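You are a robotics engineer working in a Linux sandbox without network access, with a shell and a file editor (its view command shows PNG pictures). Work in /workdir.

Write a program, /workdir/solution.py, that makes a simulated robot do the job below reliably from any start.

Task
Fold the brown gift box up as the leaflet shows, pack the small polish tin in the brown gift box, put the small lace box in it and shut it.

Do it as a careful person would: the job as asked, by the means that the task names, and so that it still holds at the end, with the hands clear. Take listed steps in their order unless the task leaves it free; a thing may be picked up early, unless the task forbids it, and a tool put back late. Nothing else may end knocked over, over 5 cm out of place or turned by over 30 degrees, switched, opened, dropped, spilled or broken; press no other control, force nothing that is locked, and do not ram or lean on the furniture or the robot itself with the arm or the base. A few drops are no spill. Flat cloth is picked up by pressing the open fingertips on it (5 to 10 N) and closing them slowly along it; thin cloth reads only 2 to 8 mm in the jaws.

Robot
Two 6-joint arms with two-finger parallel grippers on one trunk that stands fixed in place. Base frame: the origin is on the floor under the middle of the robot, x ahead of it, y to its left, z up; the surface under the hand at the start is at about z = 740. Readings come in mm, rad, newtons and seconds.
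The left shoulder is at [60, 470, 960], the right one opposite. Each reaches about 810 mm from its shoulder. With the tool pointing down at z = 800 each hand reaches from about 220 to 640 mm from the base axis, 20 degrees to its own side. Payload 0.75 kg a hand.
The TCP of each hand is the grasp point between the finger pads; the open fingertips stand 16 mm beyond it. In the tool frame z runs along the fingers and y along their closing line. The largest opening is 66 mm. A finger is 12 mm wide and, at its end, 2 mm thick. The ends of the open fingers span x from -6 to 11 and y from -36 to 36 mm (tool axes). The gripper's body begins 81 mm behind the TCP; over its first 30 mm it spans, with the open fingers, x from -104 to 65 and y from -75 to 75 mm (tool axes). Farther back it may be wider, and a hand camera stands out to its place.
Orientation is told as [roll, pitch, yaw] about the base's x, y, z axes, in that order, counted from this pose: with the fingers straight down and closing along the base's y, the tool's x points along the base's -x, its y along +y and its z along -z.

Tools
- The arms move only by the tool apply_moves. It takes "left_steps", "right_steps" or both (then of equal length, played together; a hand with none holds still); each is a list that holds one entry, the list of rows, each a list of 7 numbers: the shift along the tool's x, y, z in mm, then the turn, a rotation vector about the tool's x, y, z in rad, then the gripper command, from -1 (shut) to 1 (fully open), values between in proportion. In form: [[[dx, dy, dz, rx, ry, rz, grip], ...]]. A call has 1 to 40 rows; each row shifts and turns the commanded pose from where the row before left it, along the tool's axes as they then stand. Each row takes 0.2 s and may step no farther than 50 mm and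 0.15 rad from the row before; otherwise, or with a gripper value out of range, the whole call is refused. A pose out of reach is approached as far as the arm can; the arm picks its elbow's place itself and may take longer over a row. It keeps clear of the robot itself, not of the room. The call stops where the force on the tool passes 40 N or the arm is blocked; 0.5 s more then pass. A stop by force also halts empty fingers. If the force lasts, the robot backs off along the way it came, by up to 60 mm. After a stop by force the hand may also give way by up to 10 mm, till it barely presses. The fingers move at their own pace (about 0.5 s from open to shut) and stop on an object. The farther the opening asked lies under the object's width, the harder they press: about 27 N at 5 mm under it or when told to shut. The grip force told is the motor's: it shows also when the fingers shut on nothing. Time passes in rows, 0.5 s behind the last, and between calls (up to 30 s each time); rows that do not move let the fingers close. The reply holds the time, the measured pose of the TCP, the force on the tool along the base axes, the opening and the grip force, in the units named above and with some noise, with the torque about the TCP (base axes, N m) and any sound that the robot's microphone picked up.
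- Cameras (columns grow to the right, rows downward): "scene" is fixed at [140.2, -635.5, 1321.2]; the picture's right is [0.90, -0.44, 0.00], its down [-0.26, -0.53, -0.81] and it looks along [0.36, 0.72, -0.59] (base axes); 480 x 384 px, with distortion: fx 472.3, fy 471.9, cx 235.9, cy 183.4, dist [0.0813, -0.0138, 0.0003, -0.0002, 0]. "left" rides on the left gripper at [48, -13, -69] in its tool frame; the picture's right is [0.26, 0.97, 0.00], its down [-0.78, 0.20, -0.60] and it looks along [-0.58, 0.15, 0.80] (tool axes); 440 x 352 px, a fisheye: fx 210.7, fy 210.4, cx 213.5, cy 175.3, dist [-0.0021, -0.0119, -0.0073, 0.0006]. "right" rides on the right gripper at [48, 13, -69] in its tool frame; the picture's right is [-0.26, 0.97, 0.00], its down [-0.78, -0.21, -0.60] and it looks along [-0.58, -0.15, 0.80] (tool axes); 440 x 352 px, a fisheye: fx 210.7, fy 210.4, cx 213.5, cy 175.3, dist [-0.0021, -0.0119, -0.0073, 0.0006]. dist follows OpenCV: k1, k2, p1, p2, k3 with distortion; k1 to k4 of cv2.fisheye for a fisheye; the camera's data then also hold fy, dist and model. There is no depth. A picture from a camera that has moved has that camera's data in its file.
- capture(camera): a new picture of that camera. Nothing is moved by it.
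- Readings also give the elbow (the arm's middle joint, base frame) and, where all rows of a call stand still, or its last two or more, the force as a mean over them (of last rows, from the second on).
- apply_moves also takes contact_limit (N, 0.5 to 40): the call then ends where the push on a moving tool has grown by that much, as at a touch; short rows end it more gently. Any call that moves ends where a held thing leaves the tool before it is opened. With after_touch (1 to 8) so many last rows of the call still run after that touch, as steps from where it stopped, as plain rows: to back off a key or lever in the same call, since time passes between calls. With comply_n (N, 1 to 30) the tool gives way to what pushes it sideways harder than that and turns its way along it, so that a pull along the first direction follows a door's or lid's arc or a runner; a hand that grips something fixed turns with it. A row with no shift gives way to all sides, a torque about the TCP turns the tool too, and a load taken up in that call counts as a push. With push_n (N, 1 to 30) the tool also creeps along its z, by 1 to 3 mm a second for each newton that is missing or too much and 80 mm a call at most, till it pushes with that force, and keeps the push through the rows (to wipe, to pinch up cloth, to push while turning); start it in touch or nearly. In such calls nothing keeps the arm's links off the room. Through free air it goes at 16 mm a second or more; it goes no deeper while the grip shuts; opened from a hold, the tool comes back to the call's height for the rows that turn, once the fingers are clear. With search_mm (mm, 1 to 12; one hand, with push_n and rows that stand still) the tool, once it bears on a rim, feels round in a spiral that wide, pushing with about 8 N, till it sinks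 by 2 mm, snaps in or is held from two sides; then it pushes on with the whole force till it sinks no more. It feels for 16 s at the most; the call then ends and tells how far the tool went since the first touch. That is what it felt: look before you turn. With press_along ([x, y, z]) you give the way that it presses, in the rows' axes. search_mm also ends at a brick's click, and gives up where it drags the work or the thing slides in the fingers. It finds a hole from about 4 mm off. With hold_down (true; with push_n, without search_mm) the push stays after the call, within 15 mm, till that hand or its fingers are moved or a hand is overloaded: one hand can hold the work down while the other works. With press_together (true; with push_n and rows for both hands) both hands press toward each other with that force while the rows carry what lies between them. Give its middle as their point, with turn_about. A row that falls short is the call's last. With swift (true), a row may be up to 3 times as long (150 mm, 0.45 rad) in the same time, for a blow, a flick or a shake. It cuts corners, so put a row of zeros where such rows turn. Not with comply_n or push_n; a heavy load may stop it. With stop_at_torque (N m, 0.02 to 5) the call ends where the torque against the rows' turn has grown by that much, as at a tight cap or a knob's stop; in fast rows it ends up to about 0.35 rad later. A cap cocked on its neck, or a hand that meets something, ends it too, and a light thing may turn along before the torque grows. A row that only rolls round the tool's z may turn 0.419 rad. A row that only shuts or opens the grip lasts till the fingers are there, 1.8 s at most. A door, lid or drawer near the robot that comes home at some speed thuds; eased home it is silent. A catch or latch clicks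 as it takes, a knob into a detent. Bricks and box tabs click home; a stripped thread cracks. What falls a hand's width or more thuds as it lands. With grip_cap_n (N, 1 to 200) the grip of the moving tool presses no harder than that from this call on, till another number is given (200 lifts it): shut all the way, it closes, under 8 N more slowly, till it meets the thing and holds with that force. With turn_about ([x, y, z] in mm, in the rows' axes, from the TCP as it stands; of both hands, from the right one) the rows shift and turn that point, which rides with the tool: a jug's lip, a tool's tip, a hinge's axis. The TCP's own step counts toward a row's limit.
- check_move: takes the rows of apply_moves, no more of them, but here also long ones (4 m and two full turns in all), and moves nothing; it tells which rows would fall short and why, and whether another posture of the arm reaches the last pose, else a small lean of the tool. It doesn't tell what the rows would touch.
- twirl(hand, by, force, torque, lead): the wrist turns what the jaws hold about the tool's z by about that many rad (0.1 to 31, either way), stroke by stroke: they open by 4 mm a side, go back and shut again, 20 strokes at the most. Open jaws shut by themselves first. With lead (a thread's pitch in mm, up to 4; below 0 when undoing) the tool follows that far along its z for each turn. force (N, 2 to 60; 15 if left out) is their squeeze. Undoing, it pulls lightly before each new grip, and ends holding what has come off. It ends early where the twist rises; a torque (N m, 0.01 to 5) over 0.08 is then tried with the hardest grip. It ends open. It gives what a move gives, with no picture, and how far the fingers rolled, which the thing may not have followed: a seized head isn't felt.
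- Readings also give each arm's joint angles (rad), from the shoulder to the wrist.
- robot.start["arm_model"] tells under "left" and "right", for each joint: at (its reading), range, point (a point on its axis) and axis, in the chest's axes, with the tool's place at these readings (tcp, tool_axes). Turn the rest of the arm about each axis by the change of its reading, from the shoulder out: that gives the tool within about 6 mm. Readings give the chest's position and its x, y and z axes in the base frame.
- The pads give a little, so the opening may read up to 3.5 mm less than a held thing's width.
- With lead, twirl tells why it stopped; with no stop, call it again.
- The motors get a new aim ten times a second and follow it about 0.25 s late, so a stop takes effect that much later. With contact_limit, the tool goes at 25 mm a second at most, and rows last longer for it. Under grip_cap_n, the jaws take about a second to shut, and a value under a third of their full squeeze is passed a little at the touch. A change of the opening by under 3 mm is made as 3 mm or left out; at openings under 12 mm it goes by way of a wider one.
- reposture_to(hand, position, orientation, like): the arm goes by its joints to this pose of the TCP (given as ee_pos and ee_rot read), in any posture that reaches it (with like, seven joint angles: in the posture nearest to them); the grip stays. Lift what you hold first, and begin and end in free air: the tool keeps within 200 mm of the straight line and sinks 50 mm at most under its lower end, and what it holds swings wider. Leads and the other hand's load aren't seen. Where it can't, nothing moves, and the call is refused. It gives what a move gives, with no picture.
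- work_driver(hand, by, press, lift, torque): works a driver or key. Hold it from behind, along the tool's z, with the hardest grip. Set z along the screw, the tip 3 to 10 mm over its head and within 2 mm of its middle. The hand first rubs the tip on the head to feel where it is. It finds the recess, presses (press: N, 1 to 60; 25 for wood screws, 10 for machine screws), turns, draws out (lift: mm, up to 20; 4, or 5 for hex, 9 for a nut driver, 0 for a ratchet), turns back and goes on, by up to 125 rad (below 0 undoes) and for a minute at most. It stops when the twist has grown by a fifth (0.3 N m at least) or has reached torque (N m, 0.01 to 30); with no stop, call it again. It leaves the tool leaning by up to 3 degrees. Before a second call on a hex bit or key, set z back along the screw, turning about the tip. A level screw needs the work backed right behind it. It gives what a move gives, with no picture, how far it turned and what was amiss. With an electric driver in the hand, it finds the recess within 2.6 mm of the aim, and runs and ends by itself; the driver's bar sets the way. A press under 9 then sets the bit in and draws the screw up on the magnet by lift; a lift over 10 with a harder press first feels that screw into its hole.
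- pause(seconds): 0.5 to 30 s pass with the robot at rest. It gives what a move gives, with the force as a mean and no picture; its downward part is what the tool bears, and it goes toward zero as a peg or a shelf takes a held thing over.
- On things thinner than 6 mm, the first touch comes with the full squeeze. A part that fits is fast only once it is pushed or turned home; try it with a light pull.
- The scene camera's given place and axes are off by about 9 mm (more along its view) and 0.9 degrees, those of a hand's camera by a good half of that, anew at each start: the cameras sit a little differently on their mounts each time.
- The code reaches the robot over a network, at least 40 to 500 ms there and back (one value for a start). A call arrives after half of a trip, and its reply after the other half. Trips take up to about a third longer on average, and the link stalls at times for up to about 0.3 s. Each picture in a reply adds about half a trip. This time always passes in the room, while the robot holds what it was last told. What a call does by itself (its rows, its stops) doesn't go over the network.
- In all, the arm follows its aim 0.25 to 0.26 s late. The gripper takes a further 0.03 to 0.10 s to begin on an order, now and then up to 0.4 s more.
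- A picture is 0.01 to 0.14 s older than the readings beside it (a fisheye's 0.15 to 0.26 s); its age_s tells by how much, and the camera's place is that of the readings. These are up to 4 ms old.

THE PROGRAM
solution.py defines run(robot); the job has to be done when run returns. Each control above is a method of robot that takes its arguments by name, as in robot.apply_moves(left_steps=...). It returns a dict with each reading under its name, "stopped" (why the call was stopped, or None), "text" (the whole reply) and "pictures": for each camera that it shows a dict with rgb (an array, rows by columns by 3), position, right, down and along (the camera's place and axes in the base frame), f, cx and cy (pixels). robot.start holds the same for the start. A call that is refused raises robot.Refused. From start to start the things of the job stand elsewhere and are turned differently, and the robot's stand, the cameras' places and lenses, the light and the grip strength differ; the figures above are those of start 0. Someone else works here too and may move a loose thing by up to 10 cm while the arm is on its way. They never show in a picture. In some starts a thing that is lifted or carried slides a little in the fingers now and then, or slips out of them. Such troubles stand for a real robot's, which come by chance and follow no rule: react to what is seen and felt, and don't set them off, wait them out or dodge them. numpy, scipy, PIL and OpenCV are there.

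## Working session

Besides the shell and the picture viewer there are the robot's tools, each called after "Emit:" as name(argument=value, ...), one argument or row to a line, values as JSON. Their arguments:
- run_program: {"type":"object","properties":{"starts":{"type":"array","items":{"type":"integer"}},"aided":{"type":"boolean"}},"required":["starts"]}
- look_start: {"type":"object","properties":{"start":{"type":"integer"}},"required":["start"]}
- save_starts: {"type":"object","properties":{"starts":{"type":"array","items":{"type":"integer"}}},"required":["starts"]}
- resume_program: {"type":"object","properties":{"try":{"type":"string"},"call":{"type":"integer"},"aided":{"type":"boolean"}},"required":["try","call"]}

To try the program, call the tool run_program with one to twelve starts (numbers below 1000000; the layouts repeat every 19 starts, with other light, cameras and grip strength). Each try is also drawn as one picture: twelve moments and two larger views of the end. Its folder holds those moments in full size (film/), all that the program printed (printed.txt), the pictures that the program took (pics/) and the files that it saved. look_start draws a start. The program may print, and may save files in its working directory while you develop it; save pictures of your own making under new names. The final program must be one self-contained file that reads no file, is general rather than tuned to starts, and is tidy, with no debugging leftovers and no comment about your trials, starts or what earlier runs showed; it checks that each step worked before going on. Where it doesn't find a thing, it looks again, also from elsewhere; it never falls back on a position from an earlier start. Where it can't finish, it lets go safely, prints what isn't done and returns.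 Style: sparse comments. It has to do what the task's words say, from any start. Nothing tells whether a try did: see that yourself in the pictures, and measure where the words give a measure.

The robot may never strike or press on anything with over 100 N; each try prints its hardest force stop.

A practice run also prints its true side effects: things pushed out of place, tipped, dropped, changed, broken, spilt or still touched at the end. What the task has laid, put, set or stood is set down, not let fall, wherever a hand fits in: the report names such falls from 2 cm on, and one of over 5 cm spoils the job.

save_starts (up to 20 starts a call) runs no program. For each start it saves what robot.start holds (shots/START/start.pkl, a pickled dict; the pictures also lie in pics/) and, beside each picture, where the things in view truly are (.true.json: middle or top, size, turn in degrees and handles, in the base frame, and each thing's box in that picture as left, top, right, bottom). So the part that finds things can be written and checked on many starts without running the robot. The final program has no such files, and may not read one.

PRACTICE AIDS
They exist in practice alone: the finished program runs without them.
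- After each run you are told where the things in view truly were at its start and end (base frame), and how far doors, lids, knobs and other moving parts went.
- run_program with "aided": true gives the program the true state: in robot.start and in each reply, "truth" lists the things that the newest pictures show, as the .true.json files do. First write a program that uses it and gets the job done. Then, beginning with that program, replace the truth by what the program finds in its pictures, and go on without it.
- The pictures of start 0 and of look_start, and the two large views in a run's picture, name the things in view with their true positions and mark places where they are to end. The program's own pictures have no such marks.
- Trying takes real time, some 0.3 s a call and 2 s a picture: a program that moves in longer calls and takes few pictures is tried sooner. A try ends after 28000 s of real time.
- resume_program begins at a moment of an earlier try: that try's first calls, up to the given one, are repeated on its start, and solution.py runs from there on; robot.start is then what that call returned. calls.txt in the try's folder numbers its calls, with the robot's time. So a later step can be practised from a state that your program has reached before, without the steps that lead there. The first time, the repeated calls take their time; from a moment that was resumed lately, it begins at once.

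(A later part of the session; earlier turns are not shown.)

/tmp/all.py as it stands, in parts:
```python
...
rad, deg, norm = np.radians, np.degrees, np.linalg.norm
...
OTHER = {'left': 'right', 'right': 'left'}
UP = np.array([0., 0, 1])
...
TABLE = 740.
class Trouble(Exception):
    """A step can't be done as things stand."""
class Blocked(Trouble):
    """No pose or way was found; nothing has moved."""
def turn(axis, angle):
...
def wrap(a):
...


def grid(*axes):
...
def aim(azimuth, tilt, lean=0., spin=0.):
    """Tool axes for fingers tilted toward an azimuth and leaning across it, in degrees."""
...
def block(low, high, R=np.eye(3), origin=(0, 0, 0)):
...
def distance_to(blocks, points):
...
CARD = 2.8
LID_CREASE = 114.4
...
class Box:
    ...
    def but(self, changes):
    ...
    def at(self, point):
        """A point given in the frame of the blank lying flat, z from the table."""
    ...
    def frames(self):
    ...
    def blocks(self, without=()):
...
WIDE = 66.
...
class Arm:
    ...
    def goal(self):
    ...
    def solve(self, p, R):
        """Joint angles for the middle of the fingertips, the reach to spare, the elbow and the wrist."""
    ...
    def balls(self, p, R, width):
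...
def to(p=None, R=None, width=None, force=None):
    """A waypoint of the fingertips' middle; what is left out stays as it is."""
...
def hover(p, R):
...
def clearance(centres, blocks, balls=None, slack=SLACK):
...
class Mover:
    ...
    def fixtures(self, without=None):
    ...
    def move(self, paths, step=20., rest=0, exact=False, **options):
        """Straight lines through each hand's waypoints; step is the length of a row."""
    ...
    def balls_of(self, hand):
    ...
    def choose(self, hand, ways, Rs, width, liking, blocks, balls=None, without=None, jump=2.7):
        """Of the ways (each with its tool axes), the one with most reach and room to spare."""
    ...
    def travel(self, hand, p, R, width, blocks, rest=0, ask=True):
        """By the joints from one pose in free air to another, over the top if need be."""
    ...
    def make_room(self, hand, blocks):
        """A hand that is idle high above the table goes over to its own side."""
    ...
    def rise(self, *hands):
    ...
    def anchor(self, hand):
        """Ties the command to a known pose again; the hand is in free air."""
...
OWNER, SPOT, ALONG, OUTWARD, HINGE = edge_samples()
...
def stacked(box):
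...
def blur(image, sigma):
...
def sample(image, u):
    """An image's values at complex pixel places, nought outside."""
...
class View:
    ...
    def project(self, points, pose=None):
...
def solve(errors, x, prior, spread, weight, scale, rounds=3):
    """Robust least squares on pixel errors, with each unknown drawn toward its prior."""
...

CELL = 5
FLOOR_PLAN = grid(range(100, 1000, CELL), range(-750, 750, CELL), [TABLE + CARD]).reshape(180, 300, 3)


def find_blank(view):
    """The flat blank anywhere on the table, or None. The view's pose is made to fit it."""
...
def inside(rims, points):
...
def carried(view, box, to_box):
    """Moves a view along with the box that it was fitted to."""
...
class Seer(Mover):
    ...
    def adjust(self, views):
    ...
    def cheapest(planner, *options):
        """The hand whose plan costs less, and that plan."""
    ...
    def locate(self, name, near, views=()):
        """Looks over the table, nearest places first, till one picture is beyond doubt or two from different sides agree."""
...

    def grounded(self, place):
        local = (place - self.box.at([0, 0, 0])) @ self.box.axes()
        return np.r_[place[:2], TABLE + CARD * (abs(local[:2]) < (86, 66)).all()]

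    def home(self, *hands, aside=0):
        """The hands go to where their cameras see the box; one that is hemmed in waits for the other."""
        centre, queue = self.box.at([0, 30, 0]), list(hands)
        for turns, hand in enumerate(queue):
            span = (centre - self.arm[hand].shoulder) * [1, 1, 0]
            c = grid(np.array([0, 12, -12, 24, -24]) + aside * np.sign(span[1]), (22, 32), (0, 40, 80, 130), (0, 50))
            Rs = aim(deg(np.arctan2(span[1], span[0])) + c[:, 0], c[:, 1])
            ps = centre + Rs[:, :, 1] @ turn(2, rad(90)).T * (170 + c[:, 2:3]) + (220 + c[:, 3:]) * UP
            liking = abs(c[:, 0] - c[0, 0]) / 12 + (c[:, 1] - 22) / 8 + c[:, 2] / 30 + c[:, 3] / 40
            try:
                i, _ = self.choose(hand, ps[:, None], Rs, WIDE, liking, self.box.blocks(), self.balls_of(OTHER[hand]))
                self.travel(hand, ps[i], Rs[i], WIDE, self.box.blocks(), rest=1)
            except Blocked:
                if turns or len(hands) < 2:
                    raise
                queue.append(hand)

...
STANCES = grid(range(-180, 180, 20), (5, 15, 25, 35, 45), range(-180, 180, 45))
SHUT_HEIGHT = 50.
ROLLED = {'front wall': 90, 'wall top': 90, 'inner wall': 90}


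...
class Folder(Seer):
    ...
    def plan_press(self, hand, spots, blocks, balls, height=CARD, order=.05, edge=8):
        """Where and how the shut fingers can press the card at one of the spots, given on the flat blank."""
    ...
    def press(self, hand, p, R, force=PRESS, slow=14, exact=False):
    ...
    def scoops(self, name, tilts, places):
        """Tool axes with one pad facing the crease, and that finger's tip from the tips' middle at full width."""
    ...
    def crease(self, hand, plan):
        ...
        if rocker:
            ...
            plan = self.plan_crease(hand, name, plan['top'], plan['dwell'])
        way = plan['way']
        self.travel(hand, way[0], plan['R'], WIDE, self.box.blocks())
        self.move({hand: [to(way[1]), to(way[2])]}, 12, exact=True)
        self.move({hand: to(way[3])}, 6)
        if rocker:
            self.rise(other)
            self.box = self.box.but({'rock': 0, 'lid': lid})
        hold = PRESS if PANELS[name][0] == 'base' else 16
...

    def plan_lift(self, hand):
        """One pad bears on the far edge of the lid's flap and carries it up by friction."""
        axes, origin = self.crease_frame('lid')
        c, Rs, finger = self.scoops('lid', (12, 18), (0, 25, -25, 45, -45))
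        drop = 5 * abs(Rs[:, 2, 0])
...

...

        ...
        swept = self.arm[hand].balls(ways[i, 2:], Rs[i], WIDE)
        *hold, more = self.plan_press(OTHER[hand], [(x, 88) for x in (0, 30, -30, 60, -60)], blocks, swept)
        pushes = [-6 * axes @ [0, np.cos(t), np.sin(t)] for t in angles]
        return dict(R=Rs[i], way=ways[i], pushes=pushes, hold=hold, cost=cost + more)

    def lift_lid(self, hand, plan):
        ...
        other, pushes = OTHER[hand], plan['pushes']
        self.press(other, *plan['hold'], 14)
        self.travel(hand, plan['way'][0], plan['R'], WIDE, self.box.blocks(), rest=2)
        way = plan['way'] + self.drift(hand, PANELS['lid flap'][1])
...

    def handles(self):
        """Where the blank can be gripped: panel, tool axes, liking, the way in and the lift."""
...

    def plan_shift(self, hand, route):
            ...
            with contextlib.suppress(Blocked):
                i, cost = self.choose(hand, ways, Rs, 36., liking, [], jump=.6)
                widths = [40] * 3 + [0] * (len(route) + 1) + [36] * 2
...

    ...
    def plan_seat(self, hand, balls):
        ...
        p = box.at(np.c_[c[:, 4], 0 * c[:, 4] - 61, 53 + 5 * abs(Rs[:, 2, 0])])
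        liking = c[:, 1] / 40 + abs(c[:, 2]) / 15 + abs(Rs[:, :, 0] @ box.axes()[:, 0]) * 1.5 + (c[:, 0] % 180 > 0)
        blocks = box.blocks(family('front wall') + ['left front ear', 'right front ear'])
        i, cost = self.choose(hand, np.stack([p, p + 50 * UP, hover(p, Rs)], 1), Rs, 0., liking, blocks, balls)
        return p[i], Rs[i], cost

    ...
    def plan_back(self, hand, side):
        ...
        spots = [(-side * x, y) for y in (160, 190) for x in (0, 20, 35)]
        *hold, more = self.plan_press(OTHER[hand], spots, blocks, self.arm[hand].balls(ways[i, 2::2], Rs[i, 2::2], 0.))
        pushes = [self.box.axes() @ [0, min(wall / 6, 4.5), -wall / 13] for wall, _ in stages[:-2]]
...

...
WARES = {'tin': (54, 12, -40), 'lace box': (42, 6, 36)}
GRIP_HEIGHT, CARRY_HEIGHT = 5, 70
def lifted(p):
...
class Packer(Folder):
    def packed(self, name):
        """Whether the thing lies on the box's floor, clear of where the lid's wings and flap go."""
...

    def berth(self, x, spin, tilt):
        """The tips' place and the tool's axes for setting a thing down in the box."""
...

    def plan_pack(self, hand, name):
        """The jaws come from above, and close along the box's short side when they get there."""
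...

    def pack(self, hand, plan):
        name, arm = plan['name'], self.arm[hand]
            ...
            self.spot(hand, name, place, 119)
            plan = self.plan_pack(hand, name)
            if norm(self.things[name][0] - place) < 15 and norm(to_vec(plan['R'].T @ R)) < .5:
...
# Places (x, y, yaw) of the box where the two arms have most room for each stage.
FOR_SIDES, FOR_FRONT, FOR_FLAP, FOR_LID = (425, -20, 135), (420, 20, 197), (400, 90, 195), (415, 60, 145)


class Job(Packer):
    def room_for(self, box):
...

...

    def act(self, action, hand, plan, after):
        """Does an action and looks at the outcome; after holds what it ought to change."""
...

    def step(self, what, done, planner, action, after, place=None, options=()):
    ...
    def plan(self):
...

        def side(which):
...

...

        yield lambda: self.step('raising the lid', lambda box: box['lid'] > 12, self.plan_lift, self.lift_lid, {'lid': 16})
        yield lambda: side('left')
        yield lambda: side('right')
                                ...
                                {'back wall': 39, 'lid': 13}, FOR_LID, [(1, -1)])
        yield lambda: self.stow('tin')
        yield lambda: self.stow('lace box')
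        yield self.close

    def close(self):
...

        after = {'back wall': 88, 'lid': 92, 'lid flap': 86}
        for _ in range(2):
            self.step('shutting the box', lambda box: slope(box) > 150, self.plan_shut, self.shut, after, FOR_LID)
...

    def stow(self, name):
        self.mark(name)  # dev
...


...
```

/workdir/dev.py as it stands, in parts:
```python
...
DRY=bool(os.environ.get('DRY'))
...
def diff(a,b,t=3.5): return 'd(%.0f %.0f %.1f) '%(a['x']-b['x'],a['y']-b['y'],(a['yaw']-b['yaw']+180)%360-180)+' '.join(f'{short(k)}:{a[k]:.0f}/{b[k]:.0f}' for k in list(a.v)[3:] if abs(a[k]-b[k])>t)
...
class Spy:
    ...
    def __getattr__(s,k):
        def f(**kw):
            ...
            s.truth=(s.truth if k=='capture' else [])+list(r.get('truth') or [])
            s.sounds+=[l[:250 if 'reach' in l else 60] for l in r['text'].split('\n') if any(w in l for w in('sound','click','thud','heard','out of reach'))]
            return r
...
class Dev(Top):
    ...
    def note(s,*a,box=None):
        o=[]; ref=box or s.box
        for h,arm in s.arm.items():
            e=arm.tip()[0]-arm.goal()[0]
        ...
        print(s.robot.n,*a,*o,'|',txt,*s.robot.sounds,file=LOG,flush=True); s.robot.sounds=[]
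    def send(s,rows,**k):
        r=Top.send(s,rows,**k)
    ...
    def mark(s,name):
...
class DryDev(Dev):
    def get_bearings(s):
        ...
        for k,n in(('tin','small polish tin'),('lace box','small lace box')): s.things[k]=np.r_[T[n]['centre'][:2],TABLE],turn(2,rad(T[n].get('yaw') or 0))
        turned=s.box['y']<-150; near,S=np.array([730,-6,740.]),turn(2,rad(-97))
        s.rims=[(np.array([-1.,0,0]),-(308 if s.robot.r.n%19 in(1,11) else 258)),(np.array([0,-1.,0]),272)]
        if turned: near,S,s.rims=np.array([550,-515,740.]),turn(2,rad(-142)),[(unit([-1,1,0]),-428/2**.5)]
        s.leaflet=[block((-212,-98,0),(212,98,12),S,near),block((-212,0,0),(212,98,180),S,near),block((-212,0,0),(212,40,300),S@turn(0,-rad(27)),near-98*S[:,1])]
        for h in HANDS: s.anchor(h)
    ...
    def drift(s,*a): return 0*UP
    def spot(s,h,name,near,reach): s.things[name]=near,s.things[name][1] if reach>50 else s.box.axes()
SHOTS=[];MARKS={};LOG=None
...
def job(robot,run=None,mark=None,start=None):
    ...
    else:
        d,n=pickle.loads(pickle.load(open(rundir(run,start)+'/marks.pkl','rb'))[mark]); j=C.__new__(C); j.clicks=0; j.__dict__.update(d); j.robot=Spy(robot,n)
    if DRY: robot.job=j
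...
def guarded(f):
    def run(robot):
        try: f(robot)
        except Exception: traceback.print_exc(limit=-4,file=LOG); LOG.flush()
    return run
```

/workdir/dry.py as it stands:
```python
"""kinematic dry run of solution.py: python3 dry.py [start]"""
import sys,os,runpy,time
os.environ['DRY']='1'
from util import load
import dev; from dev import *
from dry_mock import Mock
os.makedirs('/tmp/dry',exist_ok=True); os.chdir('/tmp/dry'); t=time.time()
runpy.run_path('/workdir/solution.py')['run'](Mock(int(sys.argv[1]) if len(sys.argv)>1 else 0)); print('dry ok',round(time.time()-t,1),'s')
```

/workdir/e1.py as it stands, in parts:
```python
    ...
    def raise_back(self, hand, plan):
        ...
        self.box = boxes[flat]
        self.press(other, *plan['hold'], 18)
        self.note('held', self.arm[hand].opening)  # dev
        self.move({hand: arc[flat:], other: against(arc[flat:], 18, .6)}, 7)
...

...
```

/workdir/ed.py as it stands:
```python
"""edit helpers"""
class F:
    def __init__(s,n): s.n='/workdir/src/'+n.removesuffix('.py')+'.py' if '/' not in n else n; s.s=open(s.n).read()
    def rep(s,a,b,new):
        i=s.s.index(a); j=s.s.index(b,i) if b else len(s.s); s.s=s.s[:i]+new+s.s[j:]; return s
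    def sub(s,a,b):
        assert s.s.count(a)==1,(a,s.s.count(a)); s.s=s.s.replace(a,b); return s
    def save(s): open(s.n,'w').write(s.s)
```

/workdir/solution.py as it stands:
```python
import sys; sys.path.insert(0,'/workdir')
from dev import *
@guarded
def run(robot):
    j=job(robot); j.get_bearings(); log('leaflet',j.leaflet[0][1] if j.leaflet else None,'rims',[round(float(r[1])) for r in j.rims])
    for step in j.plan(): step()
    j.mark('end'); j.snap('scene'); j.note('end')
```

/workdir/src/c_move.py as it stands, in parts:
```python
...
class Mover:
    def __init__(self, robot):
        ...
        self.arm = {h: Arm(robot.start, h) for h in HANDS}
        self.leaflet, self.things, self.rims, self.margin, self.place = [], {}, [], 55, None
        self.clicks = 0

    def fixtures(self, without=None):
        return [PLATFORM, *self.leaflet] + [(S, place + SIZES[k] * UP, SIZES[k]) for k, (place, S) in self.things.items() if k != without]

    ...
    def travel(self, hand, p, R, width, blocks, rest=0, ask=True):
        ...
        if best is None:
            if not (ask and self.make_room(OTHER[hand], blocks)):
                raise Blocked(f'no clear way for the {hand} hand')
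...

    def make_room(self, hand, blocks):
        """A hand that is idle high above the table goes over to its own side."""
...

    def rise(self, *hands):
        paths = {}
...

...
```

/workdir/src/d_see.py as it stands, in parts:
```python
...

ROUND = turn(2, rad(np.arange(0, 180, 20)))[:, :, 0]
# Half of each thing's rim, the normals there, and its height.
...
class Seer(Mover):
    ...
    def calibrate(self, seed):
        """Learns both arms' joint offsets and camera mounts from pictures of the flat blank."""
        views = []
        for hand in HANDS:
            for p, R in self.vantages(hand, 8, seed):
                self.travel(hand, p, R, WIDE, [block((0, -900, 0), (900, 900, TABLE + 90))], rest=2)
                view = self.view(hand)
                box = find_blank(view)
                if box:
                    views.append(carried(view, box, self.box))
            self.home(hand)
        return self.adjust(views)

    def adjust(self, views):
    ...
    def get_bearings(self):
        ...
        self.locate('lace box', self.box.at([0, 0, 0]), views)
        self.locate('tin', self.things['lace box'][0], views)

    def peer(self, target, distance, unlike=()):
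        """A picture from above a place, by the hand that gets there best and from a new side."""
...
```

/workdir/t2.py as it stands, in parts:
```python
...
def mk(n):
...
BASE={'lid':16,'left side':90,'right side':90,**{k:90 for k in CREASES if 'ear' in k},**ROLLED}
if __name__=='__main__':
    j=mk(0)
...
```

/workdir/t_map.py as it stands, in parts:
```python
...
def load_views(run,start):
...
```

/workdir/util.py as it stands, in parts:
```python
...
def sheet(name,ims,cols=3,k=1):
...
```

```bash
cd /workdir && python3 - <<'E'
from ed import F
f=F('d_see')
f.sub('''ROUND = turn(''','''def onto_table(rims, points, margin):
    for normal, limit in rims:
        points = points - np.maximum(points @ normal - limit + margin, 0)[..., None] * normal
    return points


def find_clutter(views, known, rims):
    """Blocks that cover the other things on the table: the patches that look unlike the bare top around them."""
    top = (inside(rims, FLOOR_PLAN) > 15) & (distance_to(known, FLOOR_PLAN) > 45)
    contrasts = []
    for view in views:
        u = view.project(FLOOR_PLAN)
        seen = np.dstack([top & (sample(np.float32(~view.robot), u) > .99) & (norm(FLOOR_PLAN - view.p, axis=-1) < 750)] * 3)
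        colour = np.log(sample(view.rgb, u) + 30)
        contrasts.append(np.ma.masked_where(~seen, colour - blur(colour * seen, 9) / (blur(np.float32(seen), 9) + 1e-6)))
    contrast = np.ma.median(np.ma.stack(contrasts), 0).filled(0)
    odd = np.uint8((abs(contrast.mean(-1)) > .25) | (contrast.std(-1) > .1))
    count, labels = cv2.connectedComponents(cv2.dilate(cv2.morphologyEx(odd, cv2.MORPH_OPEN, np.ones((3, 3))), np.ones((5, 5))))
    patches = [cv2.minAreaRect(np.float32(FLOOR_PLAN[labels == k][:, :2])) for k in range(1, count)]
    return [block((-a / 2, -b / 2, 0), (a / 2, b / 2, 65), turn(2, rad(angle)), (x, y, TABLE)) for (x, y), (a, b), angle in patches]


ROUND = turn(''')
f.sub('''        self.locate('tin', self.things['lace box'][0], views)
''','''        self.locate('tin', self.things['lace box'][0], views)
        self.clutter = find_clutter(views, self.box.blocks() + self.fixtures(), self.rims)
''')
f.sub('''                self.travel(hand, p, R, WIDE, [block((0, -900, 0), (900, 900, TABLE + 90))], rest=2)
                view = self.view(hand)
                box = find_blank(view)
                if box:
                    views.append(carried(view, box, self.box))
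            self.home(hand)
        return self.adjust(views)
''','''                try:
                    self.travel(hand, p, R, WIDE, below, rest=2)
                except Trouble as why:
                    self.note('VANTAGE', why)  # dev
                    self.anchor(hand)
                    continue
                view = self.view(hand)
                box = find_blank(view)
                if box:
                    views.append(carried(view, box, self.box))
            self.stand_by(hand, below)
        views = self.adjust(views)
        self.home(*HANDS)
        return views
''')
f.sub('''        views = []
        for hand in HANDS:
            for p, R in self.vantages''','''        views, below = [], [block((0, -900, 0), (900, 900, TABLE + 90))]
        for hand in HANDS:
            for p, R in self.vantages''')
f.save()
f=F('c_move')
f.sub("self.leaflet, self.things, self.rims, self.margin, self.place = [], {}, [], 55, None\n        self.clicks = 0","self.leaflet, self.clutter, self.things, self.rims = [], [], {}, []\n        self.margin, self.clicks = 55, 0")
f.sub("return [PLATFORM, *self.leaflet] + [(S, place + SIZES[k] * UP, SIZES[k]) for k, (place, S) in self.things.items() if k != without]",
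"things = [(S, place + SIZES[k] * UP, SIZES[k]) for k, (place, S) in self.things.items() if k != without]\n        return [PLATFORM, *self.leaflet, *self.clutter, *things]")
f.rep("    def make_room(","    def rise(",'''    def stand_by(self, hand, blocks):
        """A hand that is idle high above the table goes over to its own side."""
        arm = self.arm[hand]
        if arm.goal()[0][2] > TABLE + 115:
            self.travel(hand, arm.shoulder * [1, .8, 1] + [290, 0, 60], aim(0, 10), arm.width, blocks, ask=False)
            return True

''')
f.sub("self.make_room(OTHER[hand], blocks)","self.arm[OTHER[hand]].goal()[0][2] > TABLE + 190 and self.stand_by(OTHER[hand], blocks)")
f.save()
E
cat > t_map2.py <<'E'
from t_map import *
ims=[]
L=[(int(d[-20:].split('/')[-1][:3]),int(d.split('start')[-1])) for d in sorted(glob.glob('runs/06[234]_*')) if os.path.exists(d+'/marks.pkl')]
for run,start in L:
    j,V=load_views(run,start); j.clutter=[]; t=time.time()
    B=find_clutter(V[:16],j.box.blocks()+j.fixtures(),j.rims)
    B=sorted(B,key=lambda b:distance_to([b],np.array([430,0,750.])))
    print(start,len(B),round(time.time()-t,1),' '.join('(%.0f,%.0f|%.0fx%.0f)'%(*b[1][:2],*b[2][:2]*2) for b in B[:6]))
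E
python3 t_map2.py
```

```text
19 7 0.3 (406,505|157x188) (380,448|55x50) (548,442|35x35) (700,418|55x50) (528,540|40x35) (978,118|65x35)
20 5 0.3 (435,390|50x50) (568,470|205x210) (602,390|40x45) (410,465|30x30) (980,162|95x30)
21 5 0.3 (462,448|55x55) (380,445|50x50) (545,445|40x40) (430,515|30x30) (582,532|35x35)
22 13 0.3 (430,523|165x205) (708,335|30x35) (378,435|40x45) (545,432|35x40) (868,-172|35x35) (550,480|30x30)
23 8 0.3 (378,440|50x45) (448,458|75x75) (545,440|40x40) (705,462|176x75) (950,200|150x90) (392,542|95x125)
24 4 0.3 (508,502|165x275) (592,445|40x45) (950,208|105x90) (482,628|35x35)
25 7 0.3 (582,450|160x425) (420,392|45x50) (926,251|47x106) (975,-192|45x40) (479,599|80x193) (615,575|80x70)
26 4 0.4 (385,438|55x50) (415,492|155x170) (550,438|45x40) (557,522|85x85)
30 9 0.3 (498,385|70x75) (412,385|60x75) (590,392|35x40) (467,508|246x144) (938,280|120x115) (650,495|40x70)
32 6 0.3 (378,438|55x55) (462,440|50x45) (545,438|45x40) (442,530|60x175) (790,432|45x40) (970,312|45x50)
34 4 0.3 (385,438|75x50) (498,462|115x105) (550,430|30x30) (425,500|40x50)
37 6 0.3 (390,438|50x75) (475,440|60x50) (558,435|40x35) (425,536|89x181) (572,562|141x71) (475,635|40x80)
39 8 0.4 (440,392|45x50) (522,392|55x55) (605,388|35x40) (519,498|114x312) (940,138|75x60) (965,60|30x40)
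41 9 0.3 (378,440|50x55) (462,442|45x55) (545,438|35x40) (435,542|95x220) (610,538|65x90) (935,235|50x40)
42 10 0.3 (730,-105|30x30) (375,440|50x50) (460,442|45x50) (280,428|35x30) (542,442|35x35) (325,465|30x30)
45 4 0.3 (382,435|60x55) (468,438|55x55) (550,435|40x40) (475,562|145x290)
49 2 0.3 (498,514|333x221) (590,390|40x40)
51 3 0.3 (402,545|260x245) (548,442|45x45) (580,562|85x140)
53 4 0.4 (385,430|60x50) (422,505|148x194) (552,438|45x35) (562,550|80x95)
56 4 0.4 (476,539|250x294) (390,435|50x50) (555,438|45x40) (845,260|30x30)
45 4 0.3 (382,435|55x50) (465,440|50x50) (548,438|45x35) (475,562|145x290)
58 5 0.3 (435,388|45x50) (520,390|50x50) (605,388|45x40) (472,458|75x155) (862,390|50x45)
64 9 0.5 (380,435|50x50) (465,442|45x50) (550,438|45x40) (410,535|90x80) (510,540|90x90) (585,530|30x30)
72 5 0.3 (487,504|303x175) (550,432|45x40) (940,352|125x110) (980,182|35x30) (420,620|47x172)
8 5 0.3 (722,92|255x185) (770,-70|40x40) (876,138|136x270) (872,-28|35x45) (810,-702|85x110)
```

```bash
cd /workdir && python3 - <<'E'
from ed import F
f=F('d_see')
f.rep("    count, labels = cv2.connectedComponents(cv2.dilate","\n\nROUND",'''    points = FLOOR_PLAN[(cv2.morphologyEx(odd, cv2.MORPH_OPEN, np.ones((3, 3))) > 0) & (norm(FLOOR_PLAN - MIDDLE, axis=-1) < 490)]
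    tiles = points[:, :2] // 100 @ (1, 100)
    return [block(points[tiles == k].min(0) - 12, points[tiles == k].max(0) + (12, 12, 62)) for k in np.unique(tiles)]
''')
f.sub("CELL = 5\n","CELL = 5\nMIDDLE = np.array([400, 0, TABLE])\n")
f.save()

f=F('f_pack')
f.rep("    def berth(","    def spot(",'''    def berths(self, name):
        """Places in the box for a thing: x, y and the tool's spin in the box's frame, and a liking."""
        x = WARES[name][2]
        taken = [self.box.axes()[:, 0] @ (self.things[k][0] - self.box.at([0, 0, 0])) for k in self.things if k != name and self.packed(k)]
        c = grid([-abs(x) * np.sign(taken[0])] if taken else (x, -x), [3], (0, 180))
        return np.c_[c, (c[:, 0] != x) * .3]

    def lay_bys(self, name):
        """Free places on the table, well away from where the arms work together, in the same form."""
        places = FLOOR_PLAN[::4, ::4].reshape(-1, 3)
        room = np.minimum(distance_to(self.box.blocks() + self.fixtures(name), places), inside(self.rims, places))
        reach = np.min([abs(norm(places - arm.shoulder, axis=1) - 450) for arm in self.arm.values()], 0)
        liking = 6 * np.exp(-(room - 48) / 15) + np.maximum(0, 480 - norm(places - onto_table(self.rims, MIDDLE, 70), axis=1)) / 40 + reach / 200
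        best = np.argsort(np.where((room > 48) & (reach < 130), liking, np.inf))[:8]
        local = (places[best] - self.box.at([0, 0, 0])) @ self.box.axes()
        return np.array([(x, y, spin, like) for (x, y, _), like in zip(local, liking[best]) for spin in range(0, 360, 45)])

    def berth(self, x, y, spin, tilt):
        """The tips' place and the tool's axes for setting a thing down."""
        return self.grounded(self.box.at(np.stack([x, y, 0 * x], -1))) + GRIP_HEIGHT * UP, self.box.axes() @ aim(spin, tilt)

    def plan_carry(self, hand, name, berths):
        """The jaws come from above; in the box they close along its short side."""
        place, S = self.things[name]
        c = grid(range(0, 360, 20 if name == 'tin' else 180), (0, -8, 8, -16, 16, -24, 24, -32, 32), range(len(berths)))
        spin, tilt, (x, y, last, liking) = c[:, 0], c[:, 1], berths[c[:, 2].astype(int)].T
        start, grips = np.tile(place + GRIP_HEIGHT * UP, (len(c), 1)), S @ aim(spin, tilt)
        end, drops = self.berth(x, y, last, tilt)
        half = S @ aim(spin + deg(wrap(rad(last + self.box['yaw'] - spin) - np.arctan2(S[1, 0], S[0, 0]))) / 2, tilt)
        ways = np.stack([start + 90 * UP, start, lifted(start), lifted((start + end) / 2), lifted(end), end, end + 110 * UP], 1)
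        Rs = np.stack([grips] * 3 + [half] + [drops] * 3, 1)
        twist = abs(np.diff(self.arm[hand].solve(ways, Rs)[0][:, 2:5:2, 5]))[:, 0]
        liking = liking + abs(tilt) / 4 + np.where(twist < 2.7, twist / 2, np.inf)
        i, cost = self.choose(hand, ways, Rs, [WIDE] * 2 + [WARES[name][0] + 6] * 5, liking, self.box.blocks(['base']), without=name)
        return dict(name=name, start=start[i], R=grips[i], berths=berths, berth=(x[i], y[i], last[i], tilt[i]), cost=cost)

''')
f.sub("def pack(self, hand, plan):","def carry(self, hand, plan):").sub("plan = self.plan_pack(hand, name)","plan = self.plan_carry(hand, name, plan['berths'])")
f.save()
f=F('d_see')
f.rep("    def grounded(","    def home(",'''    def grounded(self, places):
        local = (places - self.box.at([0, 0, 0])) @ self.box.axes()
        return places * [1, 1, 0] + (TABLE + CARD * (abs(local[..., :2]) < (86, 66)).all(-1))[..., None] * UP

''')
f.save()

f=F('e_fold')
f.sub("    def plan_lift(self, hand):","    def plan_lift(self, hand, place):")
f.sub("self.scoops('lid', (12, 18), (0, 25, -25, 45, -45))","self.scoops('lid', (12, 18), (place,))")
f.sub("*hold, more = self.plan_press(OTHER[hand], [(x, 88) for x in (0, 30, -30, 60, -60)], blocks, swept)\n        pushes = [-6 *",
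"spots = [(place + x, y) for x in (0, 25, -25) for y in (88, 45, 0)]\n        *hold, more = self.plan_press(OTHER[hand], spots, blocks, swept, order=.2)\n        pushes = [-7 *")
f.sub("self.press(other, *plan['hold'], 14)\n        self.travel(hand, plan['way'][0]","self.press(other, *plan['hold'], 18)\n        self.travel(hand, plan['way'][0]")
f.sub("    def handles(self):",'''    def plan_push(self, hand, azimuth, distance):
        """Both fingertips bear on a straight edge of the flat blank, either side of its weight, and slide it along."""
        axes = self.box.axes() @ turn(2, rad(azimuth))
        c = grid(range(-40, 41, 10), (0, 180), (WIDE, 44), (0, -10, 10))
        Rs = axes @ aim(0, c[:, 0], 0, c[:, 1])
        p = self.box.at([*PUSHED_EDGES[azimuth], 0]) + np.c_[-5 + 0 * c[:, 3], c[:, 3], 5 * abs(Rs[:, 2, 0])] @ axes.T
        ahead = axes[:, 0]
        ways = np.stack([hover(p - 12 * ahead, Rs), p - 12 * ahead + 15 * UP, p - 12 * ahead, p + distance / 2 * ahead,
                         p + distance * ahead, hover(p + (distance - 8) * ahead, Rs)], 1)
        ways[:, :, 2] += 1e-3
        liking = abs(c[:, 0]) / 30 + (WIDE - c[:, 2]) / 30 + abs(c[:, 3]) / 20
        i, cost = self.choose(hand, ways, Rs, c[:, 2:3], liking, [], jump=1)
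        x, y, _ = self.box.at([0, 0, 0]) + distance * ahead
        return dict(way=ways[i], R=Rs[i], width=c[i, 2], ahead=ahead, after={'x': x, 'y': y}, cost=cost)

    def push(self, hand, plan):
        way, ahead = plan['way'], plan['ahead']
        self.travel(hand, way[0], plan['R'], plan['width'], self.box.blocks())
        self.move({hand: to(way[1])}, exact=True)
        self.move({hand: to(way[2] - UP, force=-6 * UP)}, 3, rest=2)
        self.note('down')  # dev
        self.move({hand: to(way[4] - UP, force=-4 * UP + 1.5 * ahead)}, 6, rest=2)
        self.note('pushed')  # dev
        self.move({hand: to(way[4] - 8 * ahead, force=np.zeros(3))}, 4)
        self.rise(hand)

    def handles(self):''')
f.sub("        ways[:, :, 2] += 1e-3\n","")
f.sub("SHUT_HEIGHT = 50.\n","SHUT_HEIGHT = 50.\nPUSHED_EDGES = {0: (-134, 49), 90: (0, -167), 180: (134, 49), 270: (0, 277)}\n")
f.sub("liking = c[:, 1] / 40 + abs(c[:, 2]) / 15 + abs(Rs[:, :, 0] @ box.axes()[:, 0]) * 1.5 + (c[:, 0] % 180 > 0)\n",
"liking = c[:, 1] / 40 + abs(c[:, 2]) / 15 + abs(Rs[:, :, 0] @ box.axes()[:, 0]) * 1.5 + (c[:, 0] % 180 > 0)\n        liking[inside(self.rims, p) < 15] = np.inf\n")
f.sub('''        way = plan['way']
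        self.travel(hand, *way[0][:3], self.box.blocks())
        self.move({hand: way[1:3]}, 10)
        self.move({hand: [to(width=0), way[3]]}''','''        way = plan['way']
        swept = self.arm[hand].balls(*(np.array([w[k] for w in way]) for k in range(2)), 36.)
        if clearance(swept, [], self.balls_of(OTHER[hand]), 99).min() < 15:
            self.stand_by(OTHER[hand], self.box.blocks())
        self.travel(hand, *way[0][:3], self.box.blocks())
        self.move({hand: way[1:3]}, 10)
        self.move({hand: [to(width=0), way[3]]}''')
f.sub("i, cost = self.choose(hand, ways, Rs, 36., liking, [], jump=.6)","i, cost = self.choose(hand, ways, Rs, 36., liking, [], jump=.7)")
f.sub("*hold, more = self.plan_press(OTHER[hand], spots, blocks, self.arm[hand].balls(ways[i, 2::2], Rs[i, 2::2], 0.))","*hold, more = self.plan_press(OTHER[hand], spots, blocks, self.arm[hand].balls(ways[i, 2::2], Rs[i, 2::2], 0.), edge=35)")
f.save()

f=F('g_job')
f.rep("class Job(Packer):","    def act(",'''def pose_of(box):
    return np.array([box['x'], box['y'], box['yaw']])


def moved(box, pose):
    return box.but(dict(zip(('x', 'y', 'yaw'), pose)))


def apart(a, b):
    """How far two poses of the box are from each other; a degree counts as 2.5 mm."""
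    d = np.subtract(a, b)
    return np.hypot(norm(d[..., :2], axis=-1), 2.5 * deg(wrap(rad(d[..., 2]))))


class Job(Packer):
    def __init__(self, robot):
        super().__init__(robot)
        self.place, self.random = None, np.random.default_rng(0)

    def room_for(self, box):
        """How far the box, standing there, keeps from other things, and how safely its weight is on the table."""
        Rs, ts = stacked(box)
        points = np.einsum('nij,nj->ni', Rs[OWNER[::3]], SPOT[::3]) + ts[OWNER[::3]]
        others = [b for b in self.fixtures() if distance_to([self.box.blocks()[0]], b[1]) > 25]
        support = inside(self.rims, box.at([(0, 0, 0), (0, LID_CREASE, 0)])) - (56, 6)
        return np.r_[distance_to(others, points).min(), support]

    def route_to(self, pose):
        """Of many bowed ways to slide the box to a pose, the straightest that touches nothing."""
        here, least = pose_of(self.box), np.minimum(10, self.room_for(self.box) - 2)
        span = np.r_[(pose - here)[:2], deg(wrap(rad(pose[2] - here[2])))]
        t = np.linspace(0, 1, max(9, int(apart(pose, here) / 25)))[:, None]
        bows = np.r_[[(0, 0, 0)], self.random.normal(size=(150, 3)) * (50, 50, 15)]
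        for bow in bows[np.argsort(apart(bows, 0))]:
            route = [moved(self.box, p) for p in here + t * span + 4 * t * (1 - t) * bow]
            if all((self.room_for(box) >= least).all() for box in route[1:]):
                return route
        raise Blocked('no clear way for the box')

    def plan_leg(self, pose):
        """The longest part of the way to a pose that one grip can do."""
        route = self.route_to(pose)
        for count in range(len(route), 3, -2):
            with contextlib.suppress(Blocked):
                hand, plan = self.cheapest(self.plan_shift, [route[:count]])
                return hand, plan, {**plan['bends'], **dict(zip(('x', 'y', 'yaw'), pose_of(route[count - 1])))}
        raise Blocked('nowhere to grip the box')

    def plan_at(self, box, planner, options):
        here, self.box = self.box, box
        try:
            return self.cheapest(planner, *options)
        finally:
            self.box = here

    def best_place(self, place, planner, options, inertia):
        """Weighs the ease of a step against the way there: first about the usual place, then all over the table.

        Gives the pose, and the first leg toward it unless the box had best stay."""
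        here = pose_of(self.box)

        def offers(poses):
            poses = onto_table(self.rims, poses, 72)
            return list(zip((np.minimum(apart(poses, place), 150) + apart(poses, here) / 8) / 30, map(tuple, poses)))

        queue = offers(np.r_[place + grid(range(-20, 81, 10), range(-90, 61, 15), range(-24, 25, 6)),
                             self.random.uniform((280, -300, 0), (620, 300, 360), (2500, 3))])
        queue.append(((min(apart(here, place), 150) - inertia) / 30, None))
        best, least, tried = None, np.inf, np.empty((0, 3))
        while queue:
            queue.sort(key=lambda offer: -offer[0])
            price, pose = queue.pop()
            if price + EASY >= least:
                break
            with contextlib.suppress(Blocked):
                box = moved(self.box, pose or here)
                if pose:
                    far = max(norm(box.at([0, 0, 0]) - arm.shoulder) for arm in self.arm.values()) > 860
                    if far or (apart(tried, pose) < 18).any() or self.room_for(box).min() < 14:
                        continue
                    tried = np.r_[tried, [pose]]
                total = price + max(self.plan_at(box, planner, options)[1]['cost'], EASY)
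                if total < least:
                    best, least = (pose, pose and self.plan_leg(np.array(pose))), total
                if total < least + 1:
                    queue += offers(pose_of(box) + grid((-20, 0, 20), (-20, 0, 20), (-8, 0, 8)))
        self.note('search', len(tried), best and best[0] and np.round(best[0]), round(least, 1))  # dev
        if best is None:
            raise Blocked('there is no place on the table where the arms could do it')
        return best

    def bring(self, place, planner, options, anew):
        """Slides the box to where a step can be done well, and plans the step there."""
        for _ in range(5):
            place, leg = self.best_place(place, planner, options, 25 if anew else 45)
            if not leg:
                break
            self.note('shift', leg[0], np.round([leg[2][k] for k in ('x', 'y', 'yaw')]), round(leg[1]['cost'], 1))  # dev
            self.act(self.shift, *leg)
            anew = False
        return self.cheapest(planner, *options)

    def ease_of_start(self, box):
        """What it costs to raise the lid of the flat blank there and take hold of it."""
        with contextlib.suppress(Blocked):
            raised = box.but({'lid': 16})
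            return self.plan_at(box, self.plan_lift, [LIFT_PLACES])[1]['cost'] + self.plan_at(raised, self.plan_shift, [[[raised]]])[1]['cost']
        return 30 + apart(pose_of(box), FOR_SIDES) / 20

    def nudge(self):
        """Pushes the flat blank to where the hands can get at its lid."""
        def planner(hand, azimuth, distance):
            plan = self.plan_push(hand, azimuth, distance)
            there = self.box.but(plan['after'])
            if (self.room_for(there) < np.minimum(self.room_for(self.box), 14)).any():
                raise Blocked('no room for the blank')
            plan['ease'] = self.ease_of_start(there)
            return {**plan, 'cost': plan['ease'] + plan['cost'] / 3 + distance / 200}

        self.mark('nudge')  # dev
        for _ in range(4):
            now = self.ease_of_start(self.box)
            self.note('ease', round(now, 1))  # dev
            if now < 7:
                return
            hand, plan = self.cheapest(planner, PUSHED_EDGES, range(30, 211, 30))
            if plan['ease'] > now - 1:
                return
            self.note('push', hand, plan['after'], round(plan['ease'], 1))  # dev
            self.act(self.push, hand, plan, plan['after'])

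''')
f.sub("FOR_SIDES, FOR_FRONT, FOR_FLAP, FOR_LID = (425, -20, 135), (420, 20, 197), (400, 90, 195), (415, 60, 145)\n","FOR_SIDES, FOR_FRONT, FOR_FLAP, FOR_LID = (425, -20, 135), (420, 20, 197), (400, 90, 195), (415, 60, 145)\nLIFT_PLACES = 0, 25, -25, 45, -45\nEASY = 2.3\n")
f.sub("""        yield lambda: self.step('raising the lid', lambda box: box['lid'] > 12, self.plan_lift, self.lift_lid, {'lid': 16})
""","""        yield self.clear_space
        yield self.nudge
        yield lambda: self.step('raising the lid', lambda box: box['lid'] > 12, self.plan_lift, self.lift_lid, {'lid': 16}, None, [LIFT_PLACES])
""")
f.rep("    def stow(","\n\ndef run(",'''    def transfer(self, name, berths, there):
        """Carries a thing to one of its berths; one that got away is looked for and taken again."""
        self.mark(name + ' ' + berths.__name__)  # dev
        for _ in range(6):
            try:
                hand, plan = self.cheapest(self.plan_carry, [name], [berths(name)])
            except Blocked:
                if there(name):
                    return
                raise
            self.note(name, hand, round(plan['cost'], 1), np.round(plan['berth']))  # dev
            if self.act(self.carry, hand, plan, {}) and there(name):
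                return
            self.locate(name, self.things.pop(name)[0])
            if there(name):
                return
        raise Trouble(f'the {name} cannot be brought to its place')

    def clear_space(self):
        """Puts aside whichever of the two things lies where the arms have to work together."""
        def away(name):
            return norm(self.things[name][0] - onto_table(self.rims, MIDDLE, 70)) > 200

        for name in WARES:
            if not away(name):
                with contextlib.suppress(Blocked):
                    self.transfer(name, self.lay_bys, away)
''')
f.sub("self.stow('tin')","self.transfer('tin', self.berths, self.packed)").sub("self.stow('lace box')","self.transfer('lace box', self.berths, self.packed)")
f.save()

f=F('/workdir/dev.py')
f.rep("        turned=s.box['y']<-150","        s.leaflet=",'''        n=s.robot.r.n%19; e=308 if n in(1,11,6,8) else 258; Q=turn(2,rad(-45 if n in(8,16) else 0))
        s.rims=[(Q@[-1.,0,0],-e),(Q@[0,-1.,0],{8:225,16:179}.get(n,272))]
        near,S={8:(np.array([552,-515,740.]),turn(2,rad(-138))),16:(np.array([644,-384,740.]),turn(2,rad(-130)))}.get(n,(np.array([730+e-258,-6,740.]),turn(2,rad(-97))))
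        y0={8:485,16:530}.get(n,440 if e==258 else 392)
        s.clutter=[block((e+95+85*k,y0-25,0),(e+145+85*k,y0+25,65),Q,(0,0,740)) for k in range(3)]+[block((e+60,y0+50,0),(e+330,y0+130,65),Q,(0,0,740))]
''')
f.sub("j.clicks=0;","j.clicks=0; j.clutter=[]; j.random=np.random.default_rng(0);")
f.save()
E
python3 mk.py; time python3 dry.py 0 | cut -c1-150
```

```text
leaflet [730.  -6. 746.] rims [-258, 272]
== nudge call 4 t=0 cpu=1
4 ease 1.9 |  click click click click
== raising the lid call 4 t=0 cpu=2
4 raising the lid right 0.8 | 
10 table -1.0 |  click click click click click click
11 touch [-0. -0.  0.] |  click
12 top |  click
== folding the left side call 16 t=0 cpu=3
16 search 1 [435. -20. 135.] 3.1 |  click click click click
16 shift right [435. -20. 135.] 2.3 | 
23 search 0 None 0.8 |  click click click click click click click
23 folding the left side right 2.0 | 
33 held |  click click click click click click click click click click
39 top |  click click click click click click
== folding the right side call 45 t=0 cpu=6
45 search 0 None 1.1 |  click click click click click click
45 folding the right side left 1.7 | 
55 held |  click click click click click click click click click click
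61 top |  click click click click click click
== folding the right front ear call 67 t=0 cpu=19
67 search 0 None 1.1 |  click click click click click click
67 folding the right front ear left 1.1 | 
74 top |  click click click click click click click
== folding the left back ear call 80 t=0 cpu=23
80 search 0 None 1.1 |  click click click click click click
80 folding the left back ear right 1.1 | 
87 top |  click click click click click click click
== folding the left front ear call 93 t=0 cpu=25
93 search 1 [420.  20. 197.] 3.0 |  click click click click click click
93 shift left [420.  20. 197.] 0.1 | 
100 search 0 None 0.8 |  click click click click click click click
100 folding the left front ear left 1.1 | 
107 top |  click click click click click click click
== folding the right back ear call 113 t=0 cpu=26
113 search 0 None 0.8 |  click click click click click click
113 folding the right back ear right 1.0 | 
120 top |  click click click click click click click
== folding the front wall call 126 t=0 cpu=30
126 search 0 None 0.8 |  click click click click click click
126 folding the front wall left 1.2 | 
136 held |  click click click click click click click click click click
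139 top |  click click click
== rolling the inner wall over call 145 t=0 cpu=34
145 search 0 None 1.5 |  click click click click click click
145 rolling the inner wall over left 3.0 | 
151 over |  click click click click click click
152 down |  click
154 pinched 9 |  click click
154 rocked 9 | 
155 level 9 |  click
161 seat 9 |  click click click click click click
162 seated |  click
== folding the right lid wing call 167 t=0 cpu=49
167 search 1 [400.  90. 195.] 2.7 |  click click click click click
167 shift left [400.  90. 195.] 0.0 | 
174 search 0 None 0.9 |  click click click click click click click
174 folding the right lid wing right 2.4 | 
180 held |  click click click click click click
186 top |  click click click click click click
== folding the lid flap call 192 t=0 cpu=56
192 search 0 None 0.8 |  click click click click click click
192 folding the lid flap right 2.1 | 
198 held |  click click click click click click
203 top |  click click click click click
== folding the left lid wing call 208 t=0 cpu=57
208 search 1 [415.  60. 145.] 2.8 |  click click click click click
208 shift left [415.  60. 145.] 0.0 | 
215 search 0 None 0.8 |  click click click click click click click
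215 folding the left lid wing right 1.4 | 
221 held |  click click click click click click
227 top |  click click click click click click
== raising the back wall call 234 t=0 cpu=59
234 search 0 None 0.8 |  click click click click click click click
234 raising the back wall left 1.1 | 
241 held 2 |  click click click click click click click
242 top |  click
244 lid |  click click
248 free |  click click click click
== tin berths call 253 t=0 cpu=64
253 tin left 1.6 [ 40.   3. 180.   0.] |  click click click click click
257 gripped 2 |  click click click click
carry: the tin is not in the jaws
257 TROUBLE the tin is not in the jaws | 
Traceback (most recent call last):
  File "/workdir/solution.py", line 6, in run
    for step in j.plan(): step()
                          ~~~~^^
  File "/tmp/all.py", line 1968, in <lambda>
    yield lambda: self.transfer('tin', self.berths, self.packed)
                  ~~~~~~~~~~~~~^^^^^^^^^^^^^^^^^^^^^^^^^^^^^^^^^
  File "/tmp/all.py", line 1998, in transfer
    if there(name):
       ~~~~~^^^^^^
  File "/tmp/all.py", line 1669, in packed
    place, S = self.things[name]
               ~~~~~~~~~~~^^^^^^
KeyError: 'tin'
dry ok 42.1 s
real	0m42.945s
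user	1m2.457s
sys	0m2.050s
```

```bash
cd /workdir && cat dry_mock.py | cut -c1-220; sed -i "s/'pack'/'carry'/" dry_mock.py; python3 - <<'E'
from ed import F
f=F('/workdir/dev.py')
f.sub("if any(w in l for w in('sound','click','thud','heard','out of reach'))]","if not DRY and any(w in l for w in('sound','click','thud','heard','out of reach'))]")
f.sub("    def send(s,rows,**k):","    def note_(s,*a,**k): pass\n    def send(s,rows,**k):")
f.sub("        o=[]; ref=box or s.box\n","        if DRY and a[0] in('held','top','over','down','pinched','rocked','level','seat','seated','table','touch','lid','free','half','tucked','out','front','gripped','set down','pushed'): return\n        o=[]; ref=box or s.box\n")
f.save()
f=F('g_job')
f.sub("        after = {'back wall': 88, 'lid': 92, 'lid flap': 86}\n","        self.things.clear()\n        after = {'back wall': 88, 'lid': 92, 'lid flap': 86}\n")
f.sub("        others = [b for b in self.fixtures() if distance_to([self.box.blocks()[0]], b[1]) > 25]\n","").sub("np.r_[distance_to(others, points).min(), support]","np.r_[distance_to(self.fixtures(), points).min(), support]")
f.save()
E
export OMP_NUM_THREADS=1; (time python3 dry.py 8 | cut -c1-150) > /tmp/d8.txt 2>&1 & (time python3 dry.py 16 | cut -c1-150) > /tmp/d16.txt 2>&1; wait; cat /tmp/d8.txt /tmp/d16.txt
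```

```text
from util import load
from dev import *
class Mock:
    def __init__(s,n): s.start=load(n); s.job=None; s.n=n
    def reply(s,**k):
        r=dict(s.start); r['text']='click'; r['stopped']=None
        for h,a in s.job.arm.items():
            p,R=a.pose(a.wanted); r[h+'_ee_pos']=p-R@TIP; r[h+'_ee_rot']=Rotation.from_matrix(R@DOWN).as_euler('xyz'); r[h+"_opening"]=a.width if a.width>0 else {"roll":9,"pack":53 if "tin" in s.job.things and not s.job.
        return r
    apply_moves=pause=reposture_to=reply
    def capture(s,**k): return dict(text='',stopped=None,pictures={})
leaflet [ 552. -515.  746.] rims [-308, 225]
== tin lay_bys call 4 t=0 cpu=1
4 tin right 138646117.5 [-29. 568. 135. -32.] | 
carry: the tin is not in the jaws
8 TROUBLE the tin is not in the jaws | 
Traceback (most recent call last):
  File "/workdir/solution.py", line 6, in run
    for step in j.plan(): step()
                          ~~~~^^
  File "/tmp/all.py", line 2010, in clear_space
    self.transfer(name, self.lay_bys, away)
    ~~~~~~~~~~~~~^^^^^^^^^^^^^^^^^^^^^^^^^^
  File "/tmp/all.py", line 1998, in transfer
    if there(name):
       ~~~~~^^^^^^
  File "/tmp/all.py", line 2005, in away
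    return norm(self.things[name][0] - onto_table(self.rims, MIDDLE, 70)) > 200
                ~~~~~~~~~~~^^^^^^
KeyError: 'tin'
dry ok 0.8 s

real	0m1.827s
user	0m1.047s
sys	0m0.135s
leaflet [ 644. -384.  746.] rims [-258, 179]
== tin lay_bys call 4 t=0 cpu=1
4 tin right 5.2 [-313.  210.   90.   -8.] | 
carry: the tin is not in the jaws
9 TROUBLE the tin is not in the jaws | 
Traceback (most recent call last):
  File "/workdir/solution.py", line 6, in run
    for step in j.plan(): step()
                          ~~~~^^
  File "/tmp/all.py", line 2010, in clear_space
    self.transfer(name, self.lay_bys, away)
    ~~~~~~~~~~~~~^^^^^^^^^^^^^^^^^^^^^^^^^^
  File "/tmp/all.py", line 1998, in transfer
    if there(name):
       ~~~~~^^^^^^
  File "/tmp/all.py", line 2005, in away
    return norm(self.things[name][0] - onto_table(self.rims, MIDDLE, 70)) > 200
                ~~~~~~~~~~~^^^^^^
KeyError: 'tin'
dry ok 0.9 s

real	0m2.162s
user	0m1.133s
sys	0m0.153s
```

```bash
cd /workdir && grep -n "_opening" dry_mock.py | cut -c150-600; cat > plot.py <<'E'
from t2 import *
from util import sheet,save
def px(p): return np.int32(np.round(np.stack([(600-p[...,1])*.45,(950-p[...,0])*.45],-1)))
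def plot(j,title='',extra=()):
    im=np.full((430,590,3),255,np.uint8)
    P=grid(range(0,950,4),range(-700,600,4),[740])
    for u in px(P[inside(j.rims,P)>0]): im[max(u[1]-1,0):u[1]+1,max(u[0]-1,0):u[0]+1]=(235,215,190)
    for R,m,h in j.fixtures():
        c=grid((-1,1),(-1,1),(-1,1))*h@R.T+m; cv2.polylines(im,[cv2.convexHull(px(c))],True,(90,90,90),1)
    for k,(R,t) in j.box.frames().items(): cv2.polylines(im,[px(PANELS[k][3]@R.T+t)],True,(200,0,0) if k=='base' else (150,90,20),1)
    for a in j.arm.values(): cv2.circle(im,tuple(map(int,px(a.shoulder))),int(598*.45),(0,160,255),1); cv2.circle(im,tuple(map(int,px(a.shoulder))),4,(0,0,0),-1)
    for b in extra:
        for u in px(np.reshape(b,(-1,3))): cv2.circle(im,tuple(map(int,u)),2,(0,150,0),-1)
    cv2.putText(im,title,(3,14),0,.5,(0,0,0),1); return im
if __name__=='__main__':
    ims=[]
    for n in (8,16):
        j=mk(n); places=FLOOR_PLAN[::2,::2].reshape(-1,3)
        room=np.minimum(distance_to(j.box.blocks()+j.fixtures('tin'),places),inside(j.rims,places))
        ims.append(plot(j,str(n),[places[(room>38)&(norm(places-j.arm['right'].shoulder,axis=1)<640)]]))
    sheet('a',ims,2,1)
E
python3 plot.py
```

```text
.width>0 else {"roll":9,"pack":53 if "tin" in s.job.things and not s.job.packed("tin") else 41}.get(next((f.name for f in traceback.extract_stack() if f.name in("roll","pack")),0),2)
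```

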